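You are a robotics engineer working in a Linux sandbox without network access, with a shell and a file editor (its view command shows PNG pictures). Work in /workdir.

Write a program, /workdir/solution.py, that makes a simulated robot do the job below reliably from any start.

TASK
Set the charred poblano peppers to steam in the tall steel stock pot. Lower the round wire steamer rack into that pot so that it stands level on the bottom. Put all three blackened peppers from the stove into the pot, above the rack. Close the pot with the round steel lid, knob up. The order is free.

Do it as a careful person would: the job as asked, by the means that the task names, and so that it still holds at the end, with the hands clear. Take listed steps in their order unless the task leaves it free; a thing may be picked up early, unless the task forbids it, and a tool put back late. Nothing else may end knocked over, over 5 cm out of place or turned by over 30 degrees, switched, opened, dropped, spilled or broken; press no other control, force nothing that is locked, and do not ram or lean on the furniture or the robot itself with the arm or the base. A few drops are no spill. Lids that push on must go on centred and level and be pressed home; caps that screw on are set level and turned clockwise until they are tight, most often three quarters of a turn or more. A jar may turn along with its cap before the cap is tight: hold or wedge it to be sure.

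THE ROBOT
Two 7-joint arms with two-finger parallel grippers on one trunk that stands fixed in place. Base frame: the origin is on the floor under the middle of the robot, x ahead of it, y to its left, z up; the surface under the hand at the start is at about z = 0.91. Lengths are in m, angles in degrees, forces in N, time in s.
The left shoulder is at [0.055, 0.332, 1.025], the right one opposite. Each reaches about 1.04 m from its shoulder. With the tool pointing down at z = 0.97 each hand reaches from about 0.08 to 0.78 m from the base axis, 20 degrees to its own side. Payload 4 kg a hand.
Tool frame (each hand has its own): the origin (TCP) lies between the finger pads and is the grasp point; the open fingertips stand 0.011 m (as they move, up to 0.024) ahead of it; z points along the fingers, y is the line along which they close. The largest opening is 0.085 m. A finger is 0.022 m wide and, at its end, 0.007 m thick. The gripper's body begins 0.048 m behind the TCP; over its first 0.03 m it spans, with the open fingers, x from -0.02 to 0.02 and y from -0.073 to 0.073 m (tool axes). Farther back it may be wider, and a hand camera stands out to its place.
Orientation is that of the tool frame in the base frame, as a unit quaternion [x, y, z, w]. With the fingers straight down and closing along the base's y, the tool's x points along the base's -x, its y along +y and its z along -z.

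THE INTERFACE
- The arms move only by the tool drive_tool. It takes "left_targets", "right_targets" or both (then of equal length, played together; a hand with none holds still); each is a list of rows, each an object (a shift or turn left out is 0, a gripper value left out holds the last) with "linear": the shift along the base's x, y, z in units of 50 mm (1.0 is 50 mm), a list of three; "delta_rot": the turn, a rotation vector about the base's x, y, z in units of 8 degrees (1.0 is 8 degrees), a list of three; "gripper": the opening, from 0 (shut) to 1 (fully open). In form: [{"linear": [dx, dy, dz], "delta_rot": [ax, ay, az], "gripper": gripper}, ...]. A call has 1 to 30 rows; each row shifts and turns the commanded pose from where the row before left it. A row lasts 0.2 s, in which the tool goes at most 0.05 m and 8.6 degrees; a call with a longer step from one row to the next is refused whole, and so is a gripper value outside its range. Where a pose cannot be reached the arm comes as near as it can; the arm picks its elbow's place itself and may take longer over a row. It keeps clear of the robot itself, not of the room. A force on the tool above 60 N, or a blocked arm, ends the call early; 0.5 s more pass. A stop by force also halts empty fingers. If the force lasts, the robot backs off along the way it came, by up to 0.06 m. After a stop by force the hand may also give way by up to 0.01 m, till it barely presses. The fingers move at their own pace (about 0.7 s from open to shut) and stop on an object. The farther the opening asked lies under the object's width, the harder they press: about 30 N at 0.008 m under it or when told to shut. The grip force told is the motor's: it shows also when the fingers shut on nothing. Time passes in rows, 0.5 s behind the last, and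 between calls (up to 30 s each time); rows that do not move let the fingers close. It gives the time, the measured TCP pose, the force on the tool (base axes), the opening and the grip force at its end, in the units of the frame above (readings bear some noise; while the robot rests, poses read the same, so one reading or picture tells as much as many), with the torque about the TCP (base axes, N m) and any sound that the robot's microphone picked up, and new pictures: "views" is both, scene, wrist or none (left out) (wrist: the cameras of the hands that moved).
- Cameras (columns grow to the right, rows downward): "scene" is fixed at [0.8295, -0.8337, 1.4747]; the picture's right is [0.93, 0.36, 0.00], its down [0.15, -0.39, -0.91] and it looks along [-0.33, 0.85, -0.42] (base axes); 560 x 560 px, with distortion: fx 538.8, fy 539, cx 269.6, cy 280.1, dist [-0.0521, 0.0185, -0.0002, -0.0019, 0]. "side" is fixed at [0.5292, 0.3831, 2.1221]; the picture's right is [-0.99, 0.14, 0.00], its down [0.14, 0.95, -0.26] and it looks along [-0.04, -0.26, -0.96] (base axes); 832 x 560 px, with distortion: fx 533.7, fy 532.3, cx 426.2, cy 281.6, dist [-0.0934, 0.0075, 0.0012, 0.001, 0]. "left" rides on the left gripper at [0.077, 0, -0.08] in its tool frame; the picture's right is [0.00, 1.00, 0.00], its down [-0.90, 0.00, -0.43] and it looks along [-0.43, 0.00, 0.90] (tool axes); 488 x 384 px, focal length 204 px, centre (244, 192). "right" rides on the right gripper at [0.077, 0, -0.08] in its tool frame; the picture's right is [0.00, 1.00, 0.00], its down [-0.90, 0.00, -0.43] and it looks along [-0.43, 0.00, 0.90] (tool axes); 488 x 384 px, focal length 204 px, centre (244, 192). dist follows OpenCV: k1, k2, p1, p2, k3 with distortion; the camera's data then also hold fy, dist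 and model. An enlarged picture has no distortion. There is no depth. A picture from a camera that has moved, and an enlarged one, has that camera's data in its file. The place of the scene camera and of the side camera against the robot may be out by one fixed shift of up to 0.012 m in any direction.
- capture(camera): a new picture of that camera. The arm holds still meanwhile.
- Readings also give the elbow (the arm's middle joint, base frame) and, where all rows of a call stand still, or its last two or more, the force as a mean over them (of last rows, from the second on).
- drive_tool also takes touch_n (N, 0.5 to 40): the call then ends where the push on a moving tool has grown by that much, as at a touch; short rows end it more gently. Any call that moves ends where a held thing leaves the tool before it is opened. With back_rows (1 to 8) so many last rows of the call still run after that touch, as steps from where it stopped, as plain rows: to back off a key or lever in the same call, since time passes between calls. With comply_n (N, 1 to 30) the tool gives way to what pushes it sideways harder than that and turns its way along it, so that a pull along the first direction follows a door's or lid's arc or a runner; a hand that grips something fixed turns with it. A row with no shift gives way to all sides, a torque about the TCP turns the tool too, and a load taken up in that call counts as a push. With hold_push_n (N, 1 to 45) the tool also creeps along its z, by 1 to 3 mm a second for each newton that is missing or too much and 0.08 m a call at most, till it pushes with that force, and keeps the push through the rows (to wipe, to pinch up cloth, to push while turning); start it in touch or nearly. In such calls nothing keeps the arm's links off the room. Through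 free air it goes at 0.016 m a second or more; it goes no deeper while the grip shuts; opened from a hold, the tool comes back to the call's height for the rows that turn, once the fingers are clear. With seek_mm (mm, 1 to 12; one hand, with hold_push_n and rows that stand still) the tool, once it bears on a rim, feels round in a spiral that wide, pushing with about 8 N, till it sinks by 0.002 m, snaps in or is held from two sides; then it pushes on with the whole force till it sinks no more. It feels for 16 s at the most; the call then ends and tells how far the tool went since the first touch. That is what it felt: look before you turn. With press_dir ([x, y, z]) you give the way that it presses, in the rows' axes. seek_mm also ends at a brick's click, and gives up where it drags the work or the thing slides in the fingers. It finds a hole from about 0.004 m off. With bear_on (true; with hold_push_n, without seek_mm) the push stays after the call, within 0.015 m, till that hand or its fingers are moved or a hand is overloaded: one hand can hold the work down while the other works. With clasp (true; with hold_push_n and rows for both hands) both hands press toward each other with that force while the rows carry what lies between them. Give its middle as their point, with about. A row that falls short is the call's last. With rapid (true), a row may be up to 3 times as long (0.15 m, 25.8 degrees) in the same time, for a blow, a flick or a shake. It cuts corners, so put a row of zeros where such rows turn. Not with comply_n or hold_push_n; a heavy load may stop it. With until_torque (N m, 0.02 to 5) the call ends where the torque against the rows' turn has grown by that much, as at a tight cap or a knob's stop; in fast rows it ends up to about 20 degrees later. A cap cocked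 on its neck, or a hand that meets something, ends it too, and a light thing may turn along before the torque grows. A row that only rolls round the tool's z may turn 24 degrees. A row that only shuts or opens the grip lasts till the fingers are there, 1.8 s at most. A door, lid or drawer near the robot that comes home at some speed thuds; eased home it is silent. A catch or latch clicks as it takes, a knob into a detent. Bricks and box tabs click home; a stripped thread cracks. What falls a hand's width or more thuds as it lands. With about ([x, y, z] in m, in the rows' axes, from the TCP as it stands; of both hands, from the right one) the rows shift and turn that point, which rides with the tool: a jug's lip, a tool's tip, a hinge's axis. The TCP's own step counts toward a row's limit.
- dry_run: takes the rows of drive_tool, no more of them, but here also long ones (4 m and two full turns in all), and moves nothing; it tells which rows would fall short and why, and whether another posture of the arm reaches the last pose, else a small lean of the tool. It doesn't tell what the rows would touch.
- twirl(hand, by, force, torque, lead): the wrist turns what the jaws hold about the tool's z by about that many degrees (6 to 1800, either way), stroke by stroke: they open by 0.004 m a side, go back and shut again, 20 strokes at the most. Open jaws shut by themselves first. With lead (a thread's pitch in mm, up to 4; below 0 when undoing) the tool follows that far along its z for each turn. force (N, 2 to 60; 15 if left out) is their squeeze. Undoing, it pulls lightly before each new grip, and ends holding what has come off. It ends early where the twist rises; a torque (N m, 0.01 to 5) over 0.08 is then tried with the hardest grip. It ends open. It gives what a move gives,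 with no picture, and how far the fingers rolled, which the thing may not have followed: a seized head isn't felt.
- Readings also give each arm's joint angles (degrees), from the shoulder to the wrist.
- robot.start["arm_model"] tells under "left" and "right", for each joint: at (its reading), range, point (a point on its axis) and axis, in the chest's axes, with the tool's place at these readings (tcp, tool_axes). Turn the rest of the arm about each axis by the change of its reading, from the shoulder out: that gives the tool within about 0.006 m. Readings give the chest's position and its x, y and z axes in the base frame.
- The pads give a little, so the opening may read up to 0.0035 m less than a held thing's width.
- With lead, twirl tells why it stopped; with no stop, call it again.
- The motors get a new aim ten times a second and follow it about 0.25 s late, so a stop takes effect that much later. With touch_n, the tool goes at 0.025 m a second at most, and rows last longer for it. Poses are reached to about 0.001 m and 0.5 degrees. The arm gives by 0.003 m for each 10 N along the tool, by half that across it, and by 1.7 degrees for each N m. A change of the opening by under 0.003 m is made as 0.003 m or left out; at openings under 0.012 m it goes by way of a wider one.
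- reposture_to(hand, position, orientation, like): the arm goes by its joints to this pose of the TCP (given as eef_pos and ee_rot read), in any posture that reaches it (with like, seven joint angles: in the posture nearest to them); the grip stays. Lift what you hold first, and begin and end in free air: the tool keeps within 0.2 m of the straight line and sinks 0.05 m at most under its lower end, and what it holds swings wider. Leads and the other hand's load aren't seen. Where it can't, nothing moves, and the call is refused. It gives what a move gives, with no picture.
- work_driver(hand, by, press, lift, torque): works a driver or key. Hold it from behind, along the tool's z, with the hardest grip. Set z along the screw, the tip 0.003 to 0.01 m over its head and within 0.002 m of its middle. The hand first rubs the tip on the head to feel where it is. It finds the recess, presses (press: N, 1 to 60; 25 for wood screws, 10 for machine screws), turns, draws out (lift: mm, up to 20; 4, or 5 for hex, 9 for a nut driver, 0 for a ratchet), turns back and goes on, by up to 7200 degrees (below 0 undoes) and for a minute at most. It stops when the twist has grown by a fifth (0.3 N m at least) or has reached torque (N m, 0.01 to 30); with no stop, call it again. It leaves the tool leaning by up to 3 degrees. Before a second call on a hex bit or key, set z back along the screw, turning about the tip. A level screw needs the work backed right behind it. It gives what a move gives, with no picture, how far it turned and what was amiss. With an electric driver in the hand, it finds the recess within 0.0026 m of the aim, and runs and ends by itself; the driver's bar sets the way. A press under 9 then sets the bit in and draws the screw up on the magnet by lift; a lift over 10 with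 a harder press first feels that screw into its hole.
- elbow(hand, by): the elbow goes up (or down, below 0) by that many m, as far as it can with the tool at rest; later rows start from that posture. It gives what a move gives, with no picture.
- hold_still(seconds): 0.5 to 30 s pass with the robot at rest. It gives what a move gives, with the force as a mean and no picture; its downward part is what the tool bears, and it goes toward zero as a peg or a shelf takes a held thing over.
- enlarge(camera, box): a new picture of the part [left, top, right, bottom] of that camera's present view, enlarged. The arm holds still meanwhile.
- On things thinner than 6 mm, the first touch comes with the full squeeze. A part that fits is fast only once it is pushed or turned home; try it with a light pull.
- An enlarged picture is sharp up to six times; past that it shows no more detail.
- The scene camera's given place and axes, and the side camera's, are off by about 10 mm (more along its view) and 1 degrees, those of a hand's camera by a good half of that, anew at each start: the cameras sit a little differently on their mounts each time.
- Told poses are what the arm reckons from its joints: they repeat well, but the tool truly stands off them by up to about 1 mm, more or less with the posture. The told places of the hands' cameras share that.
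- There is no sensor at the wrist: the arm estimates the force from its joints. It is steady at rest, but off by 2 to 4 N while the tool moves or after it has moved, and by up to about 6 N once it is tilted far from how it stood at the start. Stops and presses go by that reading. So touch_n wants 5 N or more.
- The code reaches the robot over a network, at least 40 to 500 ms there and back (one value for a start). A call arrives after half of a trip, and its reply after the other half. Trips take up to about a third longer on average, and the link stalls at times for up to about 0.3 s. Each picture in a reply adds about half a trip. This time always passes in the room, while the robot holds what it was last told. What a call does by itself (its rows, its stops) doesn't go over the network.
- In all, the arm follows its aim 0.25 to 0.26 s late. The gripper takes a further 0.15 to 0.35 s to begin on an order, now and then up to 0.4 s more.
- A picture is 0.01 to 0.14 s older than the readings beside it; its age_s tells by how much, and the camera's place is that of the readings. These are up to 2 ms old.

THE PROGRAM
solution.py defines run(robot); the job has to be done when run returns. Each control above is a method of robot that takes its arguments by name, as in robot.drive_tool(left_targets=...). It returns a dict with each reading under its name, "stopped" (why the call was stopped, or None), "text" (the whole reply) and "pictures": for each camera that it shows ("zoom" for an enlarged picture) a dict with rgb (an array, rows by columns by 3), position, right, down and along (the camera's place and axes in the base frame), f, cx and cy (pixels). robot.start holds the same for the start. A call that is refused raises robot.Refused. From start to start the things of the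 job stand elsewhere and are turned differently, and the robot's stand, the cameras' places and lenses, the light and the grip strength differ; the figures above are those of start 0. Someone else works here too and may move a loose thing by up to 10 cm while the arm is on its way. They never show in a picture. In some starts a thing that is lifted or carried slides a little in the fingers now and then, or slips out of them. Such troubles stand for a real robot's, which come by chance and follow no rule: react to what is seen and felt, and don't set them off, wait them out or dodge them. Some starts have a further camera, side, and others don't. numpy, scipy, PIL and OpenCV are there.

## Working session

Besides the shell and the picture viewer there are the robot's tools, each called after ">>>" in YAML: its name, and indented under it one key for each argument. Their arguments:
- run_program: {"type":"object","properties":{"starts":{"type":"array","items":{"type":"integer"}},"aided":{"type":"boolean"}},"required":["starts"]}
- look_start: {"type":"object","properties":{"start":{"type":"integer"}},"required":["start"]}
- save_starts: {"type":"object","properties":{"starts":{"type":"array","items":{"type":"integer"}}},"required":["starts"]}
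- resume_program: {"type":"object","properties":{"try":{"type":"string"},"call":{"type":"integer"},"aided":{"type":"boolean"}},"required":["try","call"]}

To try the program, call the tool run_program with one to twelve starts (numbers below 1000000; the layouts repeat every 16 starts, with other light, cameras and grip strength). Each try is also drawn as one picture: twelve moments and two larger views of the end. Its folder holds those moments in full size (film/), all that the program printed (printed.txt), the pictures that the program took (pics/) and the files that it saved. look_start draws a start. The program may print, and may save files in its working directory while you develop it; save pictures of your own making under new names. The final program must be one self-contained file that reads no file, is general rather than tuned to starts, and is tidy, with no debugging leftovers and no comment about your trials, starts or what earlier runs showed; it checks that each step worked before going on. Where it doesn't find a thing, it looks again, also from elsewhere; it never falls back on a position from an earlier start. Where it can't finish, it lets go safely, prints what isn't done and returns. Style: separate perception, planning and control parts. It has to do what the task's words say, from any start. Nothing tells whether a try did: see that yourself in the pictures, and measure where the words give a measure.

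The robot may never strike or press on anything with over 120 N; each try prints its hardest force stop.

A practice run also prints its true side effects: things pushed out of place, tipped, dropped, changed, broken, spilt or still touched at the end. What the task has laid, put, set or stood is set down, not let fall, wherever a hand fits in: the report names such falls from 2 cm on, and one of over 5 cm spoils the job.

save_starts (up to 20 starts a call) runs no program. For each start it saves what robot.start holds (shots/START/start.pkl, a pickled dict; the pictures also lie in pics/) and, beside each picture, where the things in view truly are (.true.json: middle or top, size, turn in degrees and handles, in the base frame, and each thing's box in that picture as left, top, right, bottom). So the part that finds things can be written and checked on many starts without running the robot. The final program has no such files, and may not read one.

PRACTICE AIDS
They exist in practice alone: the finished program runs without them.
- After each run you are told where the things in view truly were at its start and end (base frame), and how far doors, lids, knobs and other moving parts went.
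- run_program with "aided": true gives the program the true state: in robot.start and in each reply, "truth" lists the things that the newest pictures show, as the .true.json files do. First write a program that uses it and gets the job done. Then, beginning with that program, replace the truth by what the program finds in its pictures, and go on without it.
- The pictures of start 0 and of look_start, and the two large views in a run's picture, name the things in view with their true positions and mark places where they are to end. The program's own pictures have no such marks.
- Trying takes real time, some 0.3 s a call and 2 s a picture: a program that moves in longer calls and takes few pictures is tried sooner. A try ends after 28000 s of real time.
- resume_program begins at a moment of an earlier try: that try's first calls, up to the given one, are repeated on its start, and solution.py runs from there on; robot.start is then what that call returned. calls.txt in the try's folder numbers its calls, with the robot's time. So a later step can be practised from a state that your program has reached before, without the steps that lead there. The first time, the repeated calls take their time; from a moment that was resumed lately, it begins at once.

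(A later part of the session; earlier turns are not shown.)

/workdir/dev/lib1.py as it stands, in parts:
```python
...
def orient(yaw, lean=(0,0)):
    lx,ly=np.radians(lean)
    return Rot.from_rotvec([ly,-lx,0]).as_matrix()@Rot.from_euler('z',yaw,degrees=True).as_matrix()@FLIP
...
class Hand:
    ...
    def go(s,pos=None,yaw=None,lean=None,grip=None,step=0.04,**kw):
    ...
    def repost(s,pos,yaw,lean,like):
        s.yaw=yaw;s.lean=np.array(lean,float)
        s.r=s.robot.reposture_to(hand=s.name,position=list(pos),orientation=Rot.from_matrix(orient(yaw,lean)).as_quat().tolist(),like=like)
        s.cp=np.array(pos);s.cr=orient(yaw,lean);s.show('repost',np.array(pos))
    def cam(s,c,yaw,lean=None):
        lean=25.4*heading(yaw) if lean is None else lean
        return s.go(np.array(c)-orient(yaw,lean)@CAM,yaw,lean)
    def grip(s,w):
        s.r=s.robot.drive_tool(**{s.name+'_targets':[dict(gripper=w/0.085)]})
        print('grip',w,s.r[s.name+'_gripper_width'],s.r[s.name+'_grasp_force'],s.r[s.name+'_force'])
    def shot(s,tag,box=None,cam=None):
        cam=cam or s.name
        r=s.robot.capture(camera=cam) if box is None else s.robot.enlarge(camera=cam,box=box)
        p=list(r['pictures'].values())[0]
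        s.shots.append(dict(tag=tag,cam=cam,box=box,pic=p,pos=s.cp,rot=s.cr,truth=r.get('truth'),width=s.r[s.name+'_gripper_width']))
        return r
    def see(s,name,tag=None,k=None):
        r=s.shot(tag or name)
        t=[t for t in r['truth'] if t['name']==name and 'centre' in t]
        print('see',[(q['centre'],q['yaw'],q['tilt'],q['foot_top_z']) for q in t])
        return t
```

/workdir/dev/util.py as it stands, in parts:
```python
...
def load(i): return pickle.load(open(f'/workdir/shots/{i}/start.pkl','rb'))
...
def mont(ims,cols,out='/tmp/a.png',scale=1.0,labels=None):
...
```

>>> run_program:
  starts: [0]
  aided: true

```text
start 0: the program ran to its end; ended at 58 s after 36 calls; force stops 0; side effects: none; picture: runs/003_start0/film.png
truly, at the start (base frame, m): steamer rack middle [0.73, 0.27, 0.931], turned -90.0 degrees; tamale pot top [0.5, 0.07, 0.917], turned 0.0 degrees; charred poblano pepper middle [0.551, -0.247, 0.968], turned 70.0 degrees; tamale pot middle [0.5, 0.07, 1.008], turned 0.0 degrees; charred poblano pepper middle [0.613, -0.215, 0.964], turned 73.0 degrees; charred poblano pepper middle [0.585, -0.334, 0.972], turned -144.0 degrees; tamale pot lid middle [0.449, 0.434, 0.942], turned 178.0 degrees; burner cap middle [0.55, -0.275, 0.93], turned -90.0 degrees; left rear burner knob middle [0.314, -0.255, 0.832], turned to 128.0 degrees (shut 0.0, open 170.0); oven dial middle [0.314, -0.45, 0.832], turned to 0.0 degrees (shut 0.0, open 270.0); burner grate middle [0.665, -0.275, 0.93], turned -90.0 degrees; left front burner knob middle [0.314, -0.145, 0.832], turned to 128.0 degrees (shut 0.0, open 170.0); burner cap middle [0.55, -0.625, 0.93], turned -90.0 degrees; top drawer middle [0.528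, 0.165, 0.78], slid to 0.0 (shut 0.0, open 0.475); spoon rest middle [0.703, -0.458, 0.924], turned -1.0 degrees; right rear burner knob middle [0.314, -0.645, 0.832], turned to 128.0 degrees (shut 0.0, open 170.0)
truly, at the end (base frame, m): steamer rack middle [0.501, 0.07, 0.936], turned -90.0 degrees; tamale pot top [0.5, 0.07, 0.917], turned 0.0 degrees; charred poblano pepper middle [0.551, -0.247, 0.968], turned 70.0 degrees; tamale pot middle [0.5, 0.07, 1.008], turned 0.0 degrees; charred poblano pepper middle [0.613, -0.215, 0.964], turned 73.0 degrees; charred poblano pepper middle [0.585, -0.334, 0.972], turned -144.0 degrees; tamale pot lid middle [0.449, 0.434, 0.942], turned 178.0 degrees; burner cap middle [0.55, -0.275, 0.93], turned -90.0 degrees; burner grate middle [0.665, -0.275, 0.93], turned -90.0 degrees; left rear burner knob middle [0.314, -0.255, 0.832], turned to 128.0 degrees (shut 0.0, open 170.0); burner cap middle [0.55, -0.625, 0.93], turned -90.0 degrees; left front burner knob middle [0.314, -0.145, 0.832], turned to 128.0 degrees (shut 0.0, open 170.0); spoon rest middle [0.703, -0.458, 0.924], turned -1.0 degrees
truly, parts that move: left rear burner knob turns from 0 (shut) to 170 (open) degrees: 128 at the start, 128 to 128 on the way, 128 at the end; oven dial turns from 0 (shut) to 270 (open) degrees: 0 at the start, 0 to 0 on the way, 0 at the end; left front burner knob turns from 0 (shut) to 170 (open) degrees: 128 at the start, 128 to 128 on the way, 128 at the end; top drawer slides from 0 (shut) to 475 (open) mm: 0 at the start, 0 to 0 on the way, 0 at the end; right rear burner knob turns from 0 (shut) to 170 (open) degrees: 128 at the start, 128 to 128 on the way, 128 at the end; dial turns from 0 (shut) to 355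 (open) degrees: 0 at the start, 0 to 0 on the way, 0 at the end; second drawer slides from 0 (shut) to 475 (open) mm: 0 at the start, 0 to 0 on the way, 0 at the end
1.  ] -90 [8. 0.] err [-0.8  0.5 -0.5] 0.26 [ -2.  50. -25.  41.  21.  84.  77.] F [2.0, -0.8, -2.7] w 0.0445 None 32.5 ["left joints allow a turn about the tool's z of: [110.0, -270.0]"]
see [([0.73, 0.27, 0.977], -90.0, 0, [0.958, 0.996])]
l go [0.62 0.29 1.06] -90 [8. 0.] err [-0.7  1.3  0.6] 0.32 [-12.  32. -30.  65.  18.  79.  74.] F [1.3, -0.7, -2.6] w 0.0441 None 34.2 ["left joints allow a turn about the tool's z of: [120.0, -280.0]"]
l go [0.55 0.29 1.18] -90 [8. 0.] err [-0.9  0.5 -0.2] 0.26 [-13.  22. -32.  58.  14.  95.  76.] F [-0.5, -0.9, -3.2] w 0.0441 None 35.7 ["left joints allow a turn about the tool's z of: [110.0, -270.0]"]
see [([0.549, 0.29, 1.156], -90.0, 2, [1.133, 1.18])]
see [([0.5, 0.07, 1.008], 0.0, 0, [0.912, 1.103])]
l go [0.5  0.07 1.18] -90 [8. 0.] err [ 0.1 -0.4 -0.5] 0.21 [ 17.  27. -32.  52.  20.  99.  48.] F [0.0, 0.8, -2.8] w 0.0441 None 38.5 ["left joints allow a turn about the tool's z of: [140.0, -240.0]"]
see [([0.499, 0.069, 1.156], -90.0, 3, [1.132, 1.18])]
see [([0.5, 0.07, 1.008], 0.0, 0, [0.912, 1.103])]
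l go [0.5  0.07 1.  ] -90 [8. 0.] err [-0.2  0.4  0.1] 0.2 [ 12.  28. -32.  83.  22.  67.  42.] F [0.4, -0.5, 0.2] w 0.0441 None 46.9 ["left joints allow a turn about the tool's z of: [160.0, -280.0]"]
see [([0.499, 0.071, 0.976], -90.0, 3, [0.952, 1.001])]
l go [0.5  0.07 0.94] -90 [8. 0.] err [ 0.4 -0.2 21.6] 0.44 [ 13.  30. -31.  88.  24.  61.  39.] F [0.5, -0.4, 0.2] w 0.0441 stopped in row 2 (left hand): the force on the tool changed by as much as was asked; the commanded pose now lies on the row's line, as far along as the tool got 49.9 ["left joints allow a turn about the tool's z of: [160.0, -280.0]", "stopped in row 2 (left hand): the force on the tool changed by as much as was asked; the commanded pose now lies on the row's line, as far along as the tool got"]
see [([0.5, 0.07, 0.938], -90.0, 2, [0.916, 0.961])]
grip 0.052 0.0519 0.0 [0.5, 0.0, 0.3]
see [([0.501, 0.07, 0.936], -90.0, 0, [0.917, 0.955])]
l go [0.5  0.07 1.18] -90 [8. 0.] err [-0.4  1.   0.3] 0.42 [ 17.  27. -32.  51.  20. 100.  48.] F [0.0, 0.3, -1.5] w 0.0519 None 53.9 ["left joints allow a turn about the tool's z of: [140.0, -240.0]"]
see [([0.501, 0.07, 0.936], -90.0, 0, [0.917, 0.955])]
see [([0.5, 0.07, 1.008], 0.0, 0, [0.912, 1.103])]
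l go [0.4 0.4 1.2] 0 [10.  0.] err [-0.7  0.8 -0.1] 0.59 [-20.  -2.  -5.  81.  -3.  91.  15.] F [0.2, -2.4, 0.5] w 0.085 None 57.9 ["left joints allow a turn about the tool's z of: [160.0, -190.0]"]
```

```bash
cd /workdir; head -18 runs/003_start0/printed.txt | cut -c1-200; python3 - <<'E'
import sys; sys.path.insert(0,'dev')
from util import *
S=pickle.load(open('runs/003_start0/shots.pkl','rb'))
for s in S:
    p=s['pic']
    if s['cam']!='scene': print(s['tag'],s['pos'],(s['rot'].T@(p['position']-s['pos'])-[0.077,0,-0.08])*1000,s['rot'].T@p['along'])
k=[0,2,3,4,5,7,10,12,13,15,8]
mont([S[i]['pic']['rgb'][:384,:488] for i in k],4,labels=[S[i]['tag'] for i in k])
E
```

```text
l go [0.37  0.335 1.21 ] -90.0 [0. 0.] err [-0.2 -0.2  0.3] 0.36 [-69.   7. -76.  74.   7. 104.  84.] F [1.8, -1.9, 0.2] w 0.085 None 3.2 ["left joints allow a turn about the tool's z of: [130.0, -260
l repost [0.42  0.335 1.21 ] 0 [15.  0.] err [ 0.2 -0.2  0.4] 0.32 [-20.  -3. -17.  81.  -2.  87.   3.] F [0.5, -1.5, -0.5] w 0.085 None 8.2 []
r go [ 0.37  -0.335  1.21 ] 90.0 [0. 0.] err [-0.3 -0.1  0.1] 0.18 [ 64.  -2.  64.  77.   2. 104.  90.] F [0.6, -0.1, -1.5] w 0.085 None 11.4 ["right joints allow a turn about the tool's z of: [260.0,
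r repost [ 0.42  -0.335  1.21 ] 0 [15.  0.] err [-0.2  0.4  0.3] 0.31 [-12.  -4. -10.  82.  -1.  87.   2.] F [0.6, -0.5, -1.0] w 0.085 None 16.7 []
l go [0.5148 0.25   1.1947] 0 [25.4  0. ] err [-0.058   1.     -0.1052] 0.26 [-10.   4. -26.  81.   9.  71. -16.] F [-1.0, -2.1, 0.9] w 0.085 None 19.0 ["left joints allow a turn about the tool's z of
see [([0.73, 0.27, 0.931], -90.0, 0, [0.912, 0.95])]
rack yaw -90.0
l go [0.6  0.27 1.06] -90 [10.  0.] err [-0.6  0.9  1. ] 0.37 [-11.  28. -30.  72.  16.  74.  72.] F [-0.1, 0.4, 0.2] w 0.085 None 23.4 ["left joints allow a turn about the tool's z of: [130.0, -270.0
l go [0.73 0.27 1.  ] -90 [8. 0.] err [-0.3  1.1  0.1] 0.29 [ -2.  51. -25.  40.  21.  84.  77.] F [-1.5, 0.4, -0.1] w 0.0523 None 24.8 ["left joints allow a turn about the tool's z of: [110.0, -270.0
see [([0.73, 0.27, 0.931], -90.0, 0, [0.912, 0.95])]
l go [0.73  0.27  0.975] -90 [8. 0.] err [0.  0.8 0.7] 0.26 [ -3.  51. -25.  45.  21.  80.  76.] F [-0.4, 0.9, -0.1] w 0.0523 None 26.7 ["left joints allow a turn about the tool's z of: [110.0, -270.0
l go [0.73  0.27  0.953] -90 [8. 0.] err [-0.4  0.9  0.1] 0.26 [ -4.  51. -25.  48.  21.  76.  75.] F [0.5, -0.5, 0.3] w 0.0523 None 28.5 ["left joints allow a turn about the tool's z of: [110.0, -270
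grip 0.0 0.0445 29.1 [0.5, -0.5, 2.3]
l go [0.73 0.27 1.  ] -90 [8. 0.] err [-0.8  0.5 -0.5] 0.26 [ -2.  50. -25.  41.  21.  84.  77.] F [2.0, -0.8, -2.7] w 0.0445 None 32.5 ["left joints allow a turn about the tool's z of: [110.0, -270.0
see [([0.73, 0.27, 0.977], -90.0, 0, [0.958, 0.996])]
l go [0.62 0.29 1.06] -90 [8. 0.] err [-0.7  1.3  0.6] 0.32 [-12.  32. -30.  65.  18.  79.  74.] F [1.3, -0.7, -2.6] w 0.0441 None 34.2 ["left joints allow a turn about the tool's z of: [120.0, -280.0
l go [0.55 0.29 1.18] -90 [8. 0.] err [-0.9  0.5 -0.2] 0.26 [-13.  22. -32.  58.  14.  95.  76.] F [-0.5, -0.9, -3.2] w 0.0441 None 35.7 ["left joints allow a turn about the tool's z of: [110.0, -270.
see [([0.549, 0.29, 1.156], -90.0, 2, [1.133, 1.18])]
survey [0.5148 0.25   1.1947] [ 0.7948 -1.5    -0.5082] [-0.4293 -0.0011  0.9032]
steamer rack [0.5148 0.25   1.1947] [ 0.7045 -1.4    -0.5511] [-0.4292 -0.0012  0.9032]
steamer rack [0.73 0.27 1.  ] [-1.9     0.7462  0.5227] [-0.4318 -0.0017  0.9019]
rackhover [0.73  0.27  0.975] [-0.4    -0.015  -0.5821] [-0.4313 -0.0038  0.9022]
rackin [0.73  0.27  0.953] [-1.      0.494  -0.5527] [-0.4314 -0.0036  0.9022]
rackgrip [0.73  0.27  0.953] [-0.8     0.5235 -1.0617] [-0.4313 -0.0052  0.9023]
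steamer rack [0.73 0.27 1.  ] [-0.9     0.6766  0.0276] [-0.4312 -0.0038  0.9023]
steamer rack [0.55 0.29 1.18] [-0.8     0.9319 -0.3113] [-0.4312 -0.0044  0.9023]
tamale pot [0.55 0.29 1.18] [-0.8     0.6766  0.0276] [-0.4312 -0.0043  0.9023]
steamer rack [0.5  0.07 1.18] [-0.2     0.3099 -0.4258] [-0.4268 -0.0021  0.9043]
tamale pot [0.5  0.07 1.18] [-0.8    0.084 -0.596] [-0.4268 -0.0017  0.9043]
steamer rack [0.5  0.07 1.  ] [-1.4    -0.1419 -0.7663] [-0.4271 -0.0019  0.9043]
steamer rack [0.5004 0.0698 0.9616] [-0.6078 -0.3411 -0.1077] [-0.4303 -0.0004  0.9027]
steamer rack [0.5004 0.0698 0.9616] [-0.7066 -1.1913 -0.3861] [-0.4279  0.0075  0.9037]
steamer rack [0.5  0.07 1.18] [-1.2    -0.3399 -0.7384] [-0.4292  0.007   0.9031]
tamale pot [0.5  0.07 1.18] [-1.     -0.5101 -0.5125] [-0.4298  0.0072  0.9029]
```

View /tmp/a.png

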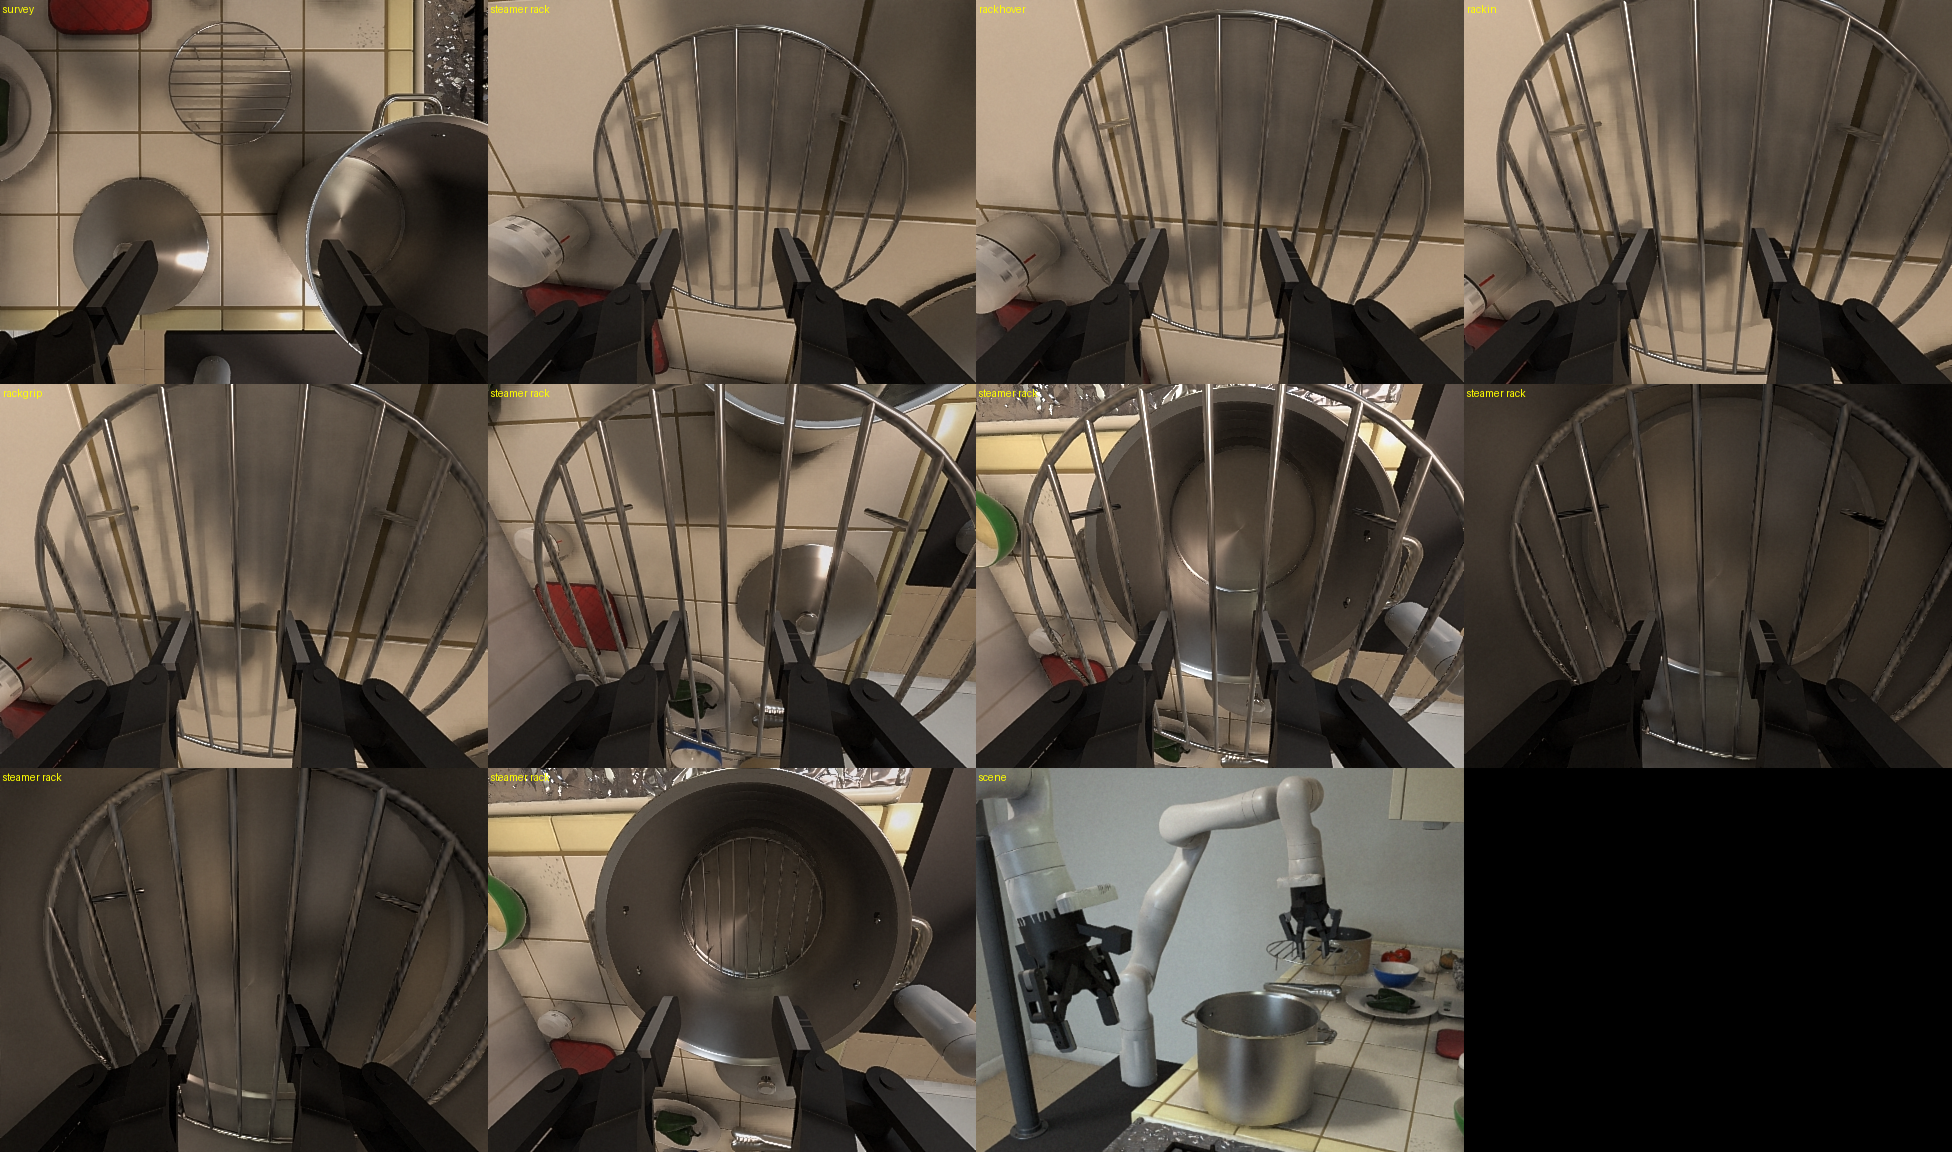

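```bash
cd /workdir; cat dev/lib1.py > solution.py; cat >> solution.py <<'E'
def run(robot):
    L=Hand(robot,'left');Rr=Hand(robot,'right')
    try: job(robot,L,Rr)
    finally: pickle.dump(L.shots+Rr.shots,open('shots.pkl','wb'))
def job(robot,L,Rr):
    for H,sg in ((L,1),(Rr,-1)):
        H.go([0.37,sg*0.335,1.21],yaw=H.yaw/2)
        H.repost([0.42,sg*0.335,1.21],0,(15,0),[0,10,0,80,0,80,0])
    c=[0.73,0.27];yaw=-90
    L.go([0.6,0.27,1.06],yaw,(8,0))
    L.go([*c,1.0],yaw,(8,0),grip=0.052)
    c=L.see('steamer rack')[0]['centre'][:2]
    L.go([*c,0.975],yaw,(8,0))
    L.go([*c,0.953],touch_n=6)
    L.grip(0.0)
    L.go([*c,1.0])
    L.go([0.62,0.29,1.06])
    L.go([0.55,0.29,1.18])
    p=np.array(L.see('tamale pot')[0]['centre'][:2])
    L.go([*p,1.18],-90)
    L.go([*p,1.0])
    L.go([*p,0.94],touch_n=6)
    L.grip(0.052)
    L.go([*p,1.18])
    L.go([0.4,0.4,1.2],0,(10,0),grip=0.085)
    H=Rr;PEP='charred poblano pepper'
    for (x,y,z,yaw,w),(dx,dy) in zip([(0.553,-0.243,0.975,65,0.06),(0.612,-0.217,0.973,70,0.07),(0.573,-0.342,0.972,38,0.085)],[(-0.015,0.03),(-0.015,-0.03),(-0.015,0)]):
        H.go([x,y,1.15],yaw,(0,0),grip=w)
        H.go([x,y,z+0.06]); H.see(PEP,'hover')
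        H.go([x,y,z],touch_n=6); H.see(PEP,'down')
        H.grip(0.0); H.see(PEP,'grip')
        H.go([x,y,z+0.05],step=0.02)
        H.go([x,y,1.17]); H.see(PEP,'up')
        pyaw=0 if dy else 80
        q=p+orient(pyaw)[:2,:2]@[dx,dy]
        H.go([*q,1.17],pyaw); H.see(PEP,'over')
        H.go([*q,1.04],step=0.02)
        H.go([*q,0.96],touch_n=6); H.see(PEP,'placed')
        H.grip(min(0.085,H.r['right_gripper_width']+0.012)); H.see(PEP,'open')
        H.go([*q,1.18]); H.see(PEP,'after')
        H.go(grip=0.085)
        for d in ((0,0),(0.025,0),(0,0.025),(-0.025,0),(0,-0.025)):
            H.cam([*(p+d),1.26],20); H.shot('potscan',[144,112,344,272])
    H.go([0.4,-0.35,1.2],0,(10,0))
    c=L.see('tamale pot lid')[0]['centre'][:2]
    L.go([*c,1.08],0,(10,0))
    c=L.see('tamale pot lid')[0]['centre'][:2]
    L.go([*c,1.02],0,(10,0))
    c=L.see('tamale pot lid')[0]['centre'][:2]
    L.go([c[0]-0.13,c[1],1.0],0,(50,0)); L.shot('knobside');L.shot('knobside',[164,60,324,186]);L.shot('knobside',[164,140,324,266])
    L.go([*c,1.02],0,(10,0),grip=0.06)
    L.go([*c,0.972],touch_n=6); L.see('tamale pot lid','down')
    L.grip(0.0); L.see('tamale pot lid','grip')
    L.go([*c,1.02],step=0.02)
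    L.go([*c,1.19]); L.see('tamale pot lid','up');L.shot('scene',[190,60,450,320],'scene')
    L.go([*p,1.19]); L.see('tamale pot lid','over')
    L.go([*p,1.14],touch_n=8); L.see('tamale pot lid','placed')
    L.grip(0.06); L.see('tamale pot lid','open')
    L.go([*p,1.23],0,(20,0)); L.see('tamale pot lid','after');L.shot('scene',[190,120,390,320],'scene')
E
```

```text
(no output)
```

>>> run_program:
  starts: [0]
  aided: true

```text
start 0: the program crashed; ended at 97 s after 63 calls; force stops 0; side effects: none; picture: runs/004_start0/film.png
truly, at the start (base frame, m): steamer rack middle [0.73, 0.27, 0.931], turned -90.0 degrees; tamale pot top [0.5, 0.07, 0.917], turned 0.0 degrees; charred poblano pepper middle [0.551, -0.247, 0.968], turned 70.0 degrees; tamale pot middle [0.5, 0.07, 1.008], turned 0.0 degrees; charred poblano pepper middle [0.613, -0.215, 0.964], turned 73.0 degrees; charred poblano pepper middle [0.585, -0.334, 0.972], turned -144.0 degrees; tamale pot lid middle [0.449, 0.434, 0.942], turned 178.0 degrees; burner cap middle [0.55, -0.275, 0.93], turned -90.0 degrees; left rear burner knob middle [0.314, -0.255, 0.832], turned to 128.0 degrees (shut 0.0, open 170.0); oven dial middle [0.314, -0.45, 0.832], turned to 0.0 degrees (shut 0.0, open 270.0); burner grate middle [0.665, -0.275, 0.93], turned -90.0 degrees; left front burner knob middle [0.314, -0.145, 0.832], turned to 128.0 degrees (shut 0.0, open 170.0); burner cap middle [0.55, -0.625, 0.93], turned -90.0 degrees; top drawer middle [0.528, 0.165, 0.78], slid to 0.0 (shut 0.0, open 0.475); spoon rest middle [0.703, -0.458, 0.924], turned -1.0 degrees; right rear burner knob middle [0.314, -0.645, 0.832], turned to 128.0 degrees (shut 0.0, open 170.0)
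truly, at the end (base frame, m): steamer rack middle [0.501, 0.07, 0.936], turned -90.0 degrees; tamale pot top [0.5, 0.07, 0.917], turned 0.0 degrees; charred poblano pepper middle [0.479, 0.039, 0.973], turned 4.0 degrees; tamale pot middle [0.5, 0.07, 1.008], turned 0.0 degrees; charred poblano pepper middle [0.623, -0.208, 0.942], turned 62.0 degrees; charred poblano pepper middle [0.585, -0.334, 0.972], turned -144.0 degrees; tamale pot lid middle [0.449, 0.434, 0.942], turned 178.0 degrees; burner cap middle [0.55, -0.275, 0.93], turned -90.0 degrees; burner grate middle [0.665, -0.275, 0.93], turned -90.0 degrees; left front burner knob middle [0.314, -0.145, 0.832], turned to 128.0 degrees (shut 0.0, open 170.0); burner cap middle [0.78, -0.275, 0.93], turned -90.0 degrees
truly, parts that move: left rear burner knob turns from 0 (shut) to 170 (open) degrees: 128 at the start, 128 to 128 on the way, 128 at the end; oven dial turns from 0 (shut) to 270 (open) degrees: 0 at the start, 0 to 0 on the way, 0 at the end; left front burner knob turns from 0 (shut) to 170 (open) degrees: 128 at the start, 128 to 128 on the way, 128 at the end; top drawer slides from 0 (shut) to 475 (open) mm: 0 at the start, 0 to 0 on the way, 0 at the end; right rear burner knob turns from 0 (shut) to 170 (open) degrees: 128 at the start, 128 to 128 on the way, 128 at the end; dial turns from 0 (shut) to 355 (open) degrees: 0 at the start, 0 to 0 on the way, 0 at the end; second drawer slides from 0 (shut) to 475 (open) mm: 0 at the start, 0 to 0 on the way, 0 at the end
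.993])]
r go [ 0.612 -0.217  0.973] 70 [0. 0.] err [0.1 0.5 0.9] 0.28 [ 8. 38. -7. 66.  4. 76. 55.] F [0.0, 0.7, 0.2] w 0.0706 None 87.7 ["right joints allow a turn about the tool's z of: [260.0, -140.0]"]
see [([0.479, 0.039, 0.973], 4.0, 0, [0.955, 0.992]), ([0.611, -0.203, 0.943], 55.0, 26, [0.898, 0.989]), ([0.585, -0.334, 0.972], -144.0, 0, [0.95, 0.993])]
grip 0.0 0.0 22.3 [1.1, -0.6, 5.4]
see [([0.479, 0.039, 0.973], 4.0, 0, [0.955, 0.992]), ([0.62, -0.207, 0.942], 62.0, 22, [0.901, 0.983]), ([0.585, -0.334, 0.972], -144.0, 0, [0.95, 0.993])]
r go [ 0.612 -0.217  1.023] 70 [0. 0.] err [-0.4  0.5  0.6] 0.12 [ 8. 37. -7. 59.  4. 85. 56.] F [0.4, 0.0, -1.2] w 0.0 None 91.5 ["right joints allow a turn about the tool's z of: [260.0, -130.0]"]
r go [ 0.612 -0.217  1.17 ] 70 [0. 0.] err [-0.2  0.4  0.5] 0.12 [ 12.  42.  -0.  20.   0. 118.  58.] F [0.6, -0.5, -1.3] w 0.0 None 93.8 ["right joints allow a turn about the tool's z of: [230.0, -120.0]"]
see [([0.479, 0.039, 0.973], 4.0, 0, [0.955, 0.992]), ([0.623, -0.208, 0.942], 62.0, 22, [0.9, 0.985]), ([0.585, -0.334, 0.972], -144.0, 0, [0.95, 0.993])]
r go [0.485 0.1   1.17 ] 0 [0. 0.] err [  46.4 -116.3    0.4] 25.66 [ 33.  43.  -1.  19.   0. 118.  -8.] F [0.1, -0.1, 0.3] w 0.0 None 96.4 ['right hand out of reach, approached as far as the arm can: row 7 (row 7: joint 6 at its end (1 is at the shoulder); short by 0.023 m and 5.0 degrees)', "right joints allow a turn about the tool's z of: [170.0, -190.0]"]
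see [([0.479, 0.039, 0.973], 4.0, 0, [0.955, 0.992]), ([0.623, -0.208, 0.942], 62.0, 22, [0.9, 0.985]), ([0.585, -0.334, 0.972], -144.0, 0, [0.95, 0.993])]
Traceback (most recent call last):
  File "solution.py", line 66, in run
    try: job(robot,L,Rr)
         ~~~^^^^^^^^^^^^
  File "solution.py", line 100, in job
    H.go([*q,1.04],step=0.02)
    ~~~~^^^^^^^^^^^^^^^^^^^^^
  File "solution.py", line 37, in go
    s.r=s.robot.drive_tool(**{s.name+'_targets':rows[i:i+30]},**kw)
        ~~~~~~~~~~~~~~~~~~^^^^^^^^^^^^^^^^^^^^^^^^^^^^^^^^^^^^^^^^^
Refused: row 1 steps farther than a row can; nothing moved
```

```bash
cd /workdir; sed -n 19,62p runs/004_start0/printed.txt | sed -e 's/\["right joints.*//' | cut -c1-230; python3 - <<'E'
import sys; sys.path.insert(0,'dev')
from util import *
S=[s for s in pickle.load(open('runs/004_start0/shots.pkl','rb')) if s['cam']=='right']
k=[0,1,2,3,4,5,7,8,13,14,15,16]
mont([(255*(S[i]['pic']['rgb']/255)**0.7).astype(np.uint8) for i in k],4,labels=[S[i]['tag'] for i in k])
E
```

```text
l go [0.5  0.07 1.18] -90 [8. 0.] err [-0.8  1.2 -0.7] 0.2 [ 19.  26. -27.  52.  17.  98.  50.] F [-0.5, -0.6, 0.8] w 0.0523 None 40.9 ["left joints allow a turn about the tool's z of: [140.0, -240.0]"]
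l go [0.4 0.4 1.2] 0 [10.  0.] err [-0.4  0.8 -0.7] 0.46 [-15.  -2.  -0.  81.  -3.  91.  14.] F [0.9, -2.2, -0.4] w 0.085 None 44.4 ["left joints allow a turn about the tool's z of: [160.0, -190.0]"]
r go [ 0.553 -0.243  1.15 ] 65 [0. 0.] err [ 0.   0.6 -0.3] 0.2 [  2.  28. -16.  51.   8. 102.  50.] F [-0.3, 0.8, 0.3] w 0.0605 None 47.5 
r go [ 0.553 -0.243  1.035] 65 [0. 0.] err [ 0.1 -0.1 -0.3] 0.32 [  0.  28. -16.  73.   8.  80.  49.] F [1.0, -0.7, -0.4] w 0.0605 None 48.8 
see [([0.551, -0.247, 0.968], 70.0, 3, [0.948, 0.988]), ([0.613, -0.215, 0.964], 73.0, 13, [0.932, 0.996]), ([0.585, -0.334, 0.972], -144.0, 0, [0.95, 0.993])]
r go [ 0.553 -0.243  0.975] 65 [0. 0.] err [-0.1  0.3 -0.6] 0.34 [  0.  30. -16.  80.   8.  70.  48.] F [-0.6, -0.5, 0.0] w 0.0601 None 52.1 
see [([0.551, -0.247, 0.968], 76.0, 2, [0.948, 0.988]), ([0.611, -0.203, 0.943], 55.0, 26, [0.898, 0.989]), ([0.585, -0.334, 0.972], -144.0, 0, [0.95, 0.993])]
grip 0.0 0.0402 29.2 [-0.7, -0.5, 2.4]
see [([0.551, -0.248, 0.969], 70.0, 5, [0.946, 0.991]), ([0.611, -0.203, 0.943], 55.0, 26, [0.898, 0.989]), ([0.585, -0.334, 0.972], -144.0, 0, [0.95, 0.993])]
r go [ 0.553 -0.243  1.025] 65 [0. 0.] err [ 0.4  0.1 -0.4] 0.34 [  0.  28. -16.  74.   8.  79.  49.] F [0.0, 0.0, -1.6] w 0.0402 None 55.9 
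r go [ 0.553 -0.243  1.17 ] 65 [0. 0.] err [ 0.6  0.5 -0.4] 0.34 [  3.  29. -16.  46.   8. 106.  50.] F [0.2, 0.1, -1.1] w 0.0402 None 57.4 
see [([0.55, -0.248, 1.163], 70.0, 5, [1.141, 1.186]), ([0.611, -0.203, 0.943], 55.0, 26, [0.898, 0.989]), ([0.585, -0.334, 0.972], -144.0, 0, [0.95, 0.993])]
r go [0.485 0.04  1.17 ] 0 [0. 0.] err [ 0.5 -0.5  0.4] 0.0 [ 40.  43.  -4.  20.   3. 117. -42.] F [0.6, -0.7, 0.4] w 0.0402 None 60.4 
see [([0.48, 0.04, 1.162], 5.0, 5, [1.14, 1.185]), ([0.611, -0.203, 0.943], 55.0, 26, [0.898, 0.989]), ([0.585, -0.334, 0.972], -144.0, 0, [0.95, 0.993])]
r go [0.485 0.04  1.04 ] 0 [0. 0.] err [ 0.8  0.1 -0.5] 0.0 [ 39.  37.  -5.  56.   3.  88. -43.] F [-0.3, -0.3, -1.2] w 0.0402 None 62.8 
r go [0.485 0.04  0.96 ] 0 [0. 0.] err [ 0.2  0.3 21.1] 0.11 [ 38.  38.  -5.  64.   3.  78. -43.] F [-1.3, -0.6, 1.0] w 0.0402 stopped in row 3 (right hand): the force on the tool changed by as much as was asked; the commanded pos
see [([0.479, 0.041, 0.974], 5.0, 5, [0.953, 0.996]), ([0.611, -0.203, 0.943], 55.0, 26, [0.898, 0.989]), ([0.585, -0.334, 0.972], -144.0, 0, [0.95, 0.993])]
grip 0.052199999999999996 0.0526 0.1 [-0.9, -0.4, 0.5]
see [([0.479, 0.039, 0.973], 4.0, 0, [0.955, 0.992]), ([0.611, -0.203, 0.943], 55.0, 26, [0.898, 0.989]), ([0.585, -0.334, 0.972], -144.0, 0, [0.95, 0.993])]
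r go [0.485 0.04  1.18 ] 0 [0. 0.] err [-0.9 -0.9 -6.8] 0.34 [ 40.  42.  -4.  20.   3. 117. -42.] F [-0.7, 0.2, -1.9] w 0.0523 None 69.8 ['right hand out of reach, approached as far as the arm can: row 5 (row 5: joint 6 at its end
see [([0.479, 0.039, 0.973], 4.0, 0, [0.955, 0.992]), ([0.611, -0.203, 0.943], 55.0, 26, [0.898, 0.989]), ([0.585, -0.334, 0.972], -144.0, 0, [0.95, 0.993])]
r go [0.4841 0.0391 1.1732] 0 [0. 0.] err [ 0.6  0.  -0.8] 0.43 [ 40.  42.  -4.  21.   3. 117. -42.] F [-0.1, 0.1, -0.8] w 0.085 None 72.3 
r go [0.4669 0.0579 1.1547] 20 [23.9  8.7] err [0.7167 0.5535 0.4948] 0.25 [ 49.  18.  -2.  70.  14.  70. -33.] F [0.7, 0.8, -1.9] w 0.085 None 74.3 
r go [0.4919 0.0579 1.1547] 20 [23.9  8.7] err [0.2167 0.1535 0.5948] 0.25 [ 47.  20.  -2.  67.  14.  71. -30.] F [-1.2, -0.1, -2.1] w 0.085 None 76.3 
r go [0.4669 0.0829 1.1547] 20 [23.9  8.7] err [-0.6833  0.3535  0.6948] 0.26 [ 51.  21.  -2.  66.  15.  72. -35.] F [-0.1, 0.4, -1.0] w 0.085 None 77.4 
r go [0.4419 0.0579 1.1547] 20 [23.9  8.7] err [-0.2833  0.5535 -0.2052] 0.26 [ 51.  16.  -3.  74.  16.  70. -36.] F [-0.5, 0.1, -2.4] w 0.085 None 78.6 
r go [0.4669 0.0329 1.1547] 20 [23.9  8.7] err [-0.4833  0.1535  0.4948] 0.21 [ 47.  15.  -2.  74.  13.  69. -31.] F [0.2, 0.4, -1.1] w 0.085 None 79.7 
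r go [ 0.612 -0.217  1.15 ] 70 [0. 0.] err [-0.7  0.6  1.1] 0.42 [ 10.  40.  -6.  29.   4. 111.  57.] F [0.4, -0.2, -0.9] w 0.0706 None 82.9 
r go [ 0.612 -0.217  1.033] 70 [0. 0.] err [0.1 0.6 0.4] 0.28 [ 8. 37. -7. 57.  4. 86. 56.] F [0.1, 0.9, -0.9] w 0.0706 None 84.3 
see [([0.479, 0.039, 0.973], 4.0, 0, [0.955, 0.992]), ([0.611, -0.203, 0.943], 55.0, 26, [0.898, 0.989]), ([0.585, -0.334, 0.972], -144.0, 0, [0.95, 0.993])]
r go [ 0.612 -0.217  0.973] 70 [0. 0.] err [0.1 0.5 0.9] 0.28 [ 8. 38. -7. 66.  4. 76. 55.] F [0.0, 0.7, 0.2] w 0.0706 None 87.7 
see [([0.479, 0.039, 0.973], 4.0, 0, [0.955, 0.992]), ([0.611, -0.203, 0.943], 55.0, 26, [0.898, 0.989]), ([0.585, -0.334, 0.972], -144.0, 0, [0.95, 0.993])]
grip 0.0 0.0 22.3 [1.1, -0.6, 5.4]
see [([0.479, 0.039, 0.973], 4.0, 0, [0.955, 0.992]), ([0.62, -0.207, 0.942], 62.0, 22, [0.901, 0.983]), ([0.585, -0.334, 0.972], -144.0, 0, [0.95, 0.993])]
r go [ 0.612 -0.217  1.023] 70 [0. 0.] err [-0.4  0.5  0.6] 0.12 [ 8. 37. -7. 59.  4. 85. 56.] F [0.4, 0.0, -1.2] w 0.0 None 91.5 
r go [ 0.612 -0.217  1.17 ] 70 [0. 0.] err [-0.2  0.4  0.5] 0.12 [ 12.  42.  -0.  20.   0. 118.  58.] F [0.6, -0.5, -1.3] w 0.0 None 93.8 
see [([0.479, 0.039, 0.973], 4.0, 0, [0.955, 0.992]), ([0.623, -0.208, 0.942], 62.0, 22, [0.9, 0.985]), ([0.585, -0.334, 0.972], -144.0, 0, [0.95, 0.993])]
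r go [0.485 0.1   1.17 ] 0 [0. 0.] err [  46.4 -116.3    0.4] 25.66 [ 33.  43.  -1.  19.   0. 118.  -8.] F [0.1, -0.1, 0.3] w 0.0 None 96.4 ['right hand out of reach, approached as far as the arm can: row 7 (row 7: joint 6 at its 
see [([0.479, 0.039, 0.973], 4.0, 0, [0.955, 0.992]), ([0.623, -0.208, 0.942], 62.0, 22, [0.9, 0.985]), ([0.585, -0.334, 0.972], -144.0, 0, [0.95, 0.993])]
Traceback (most recent call last):
```

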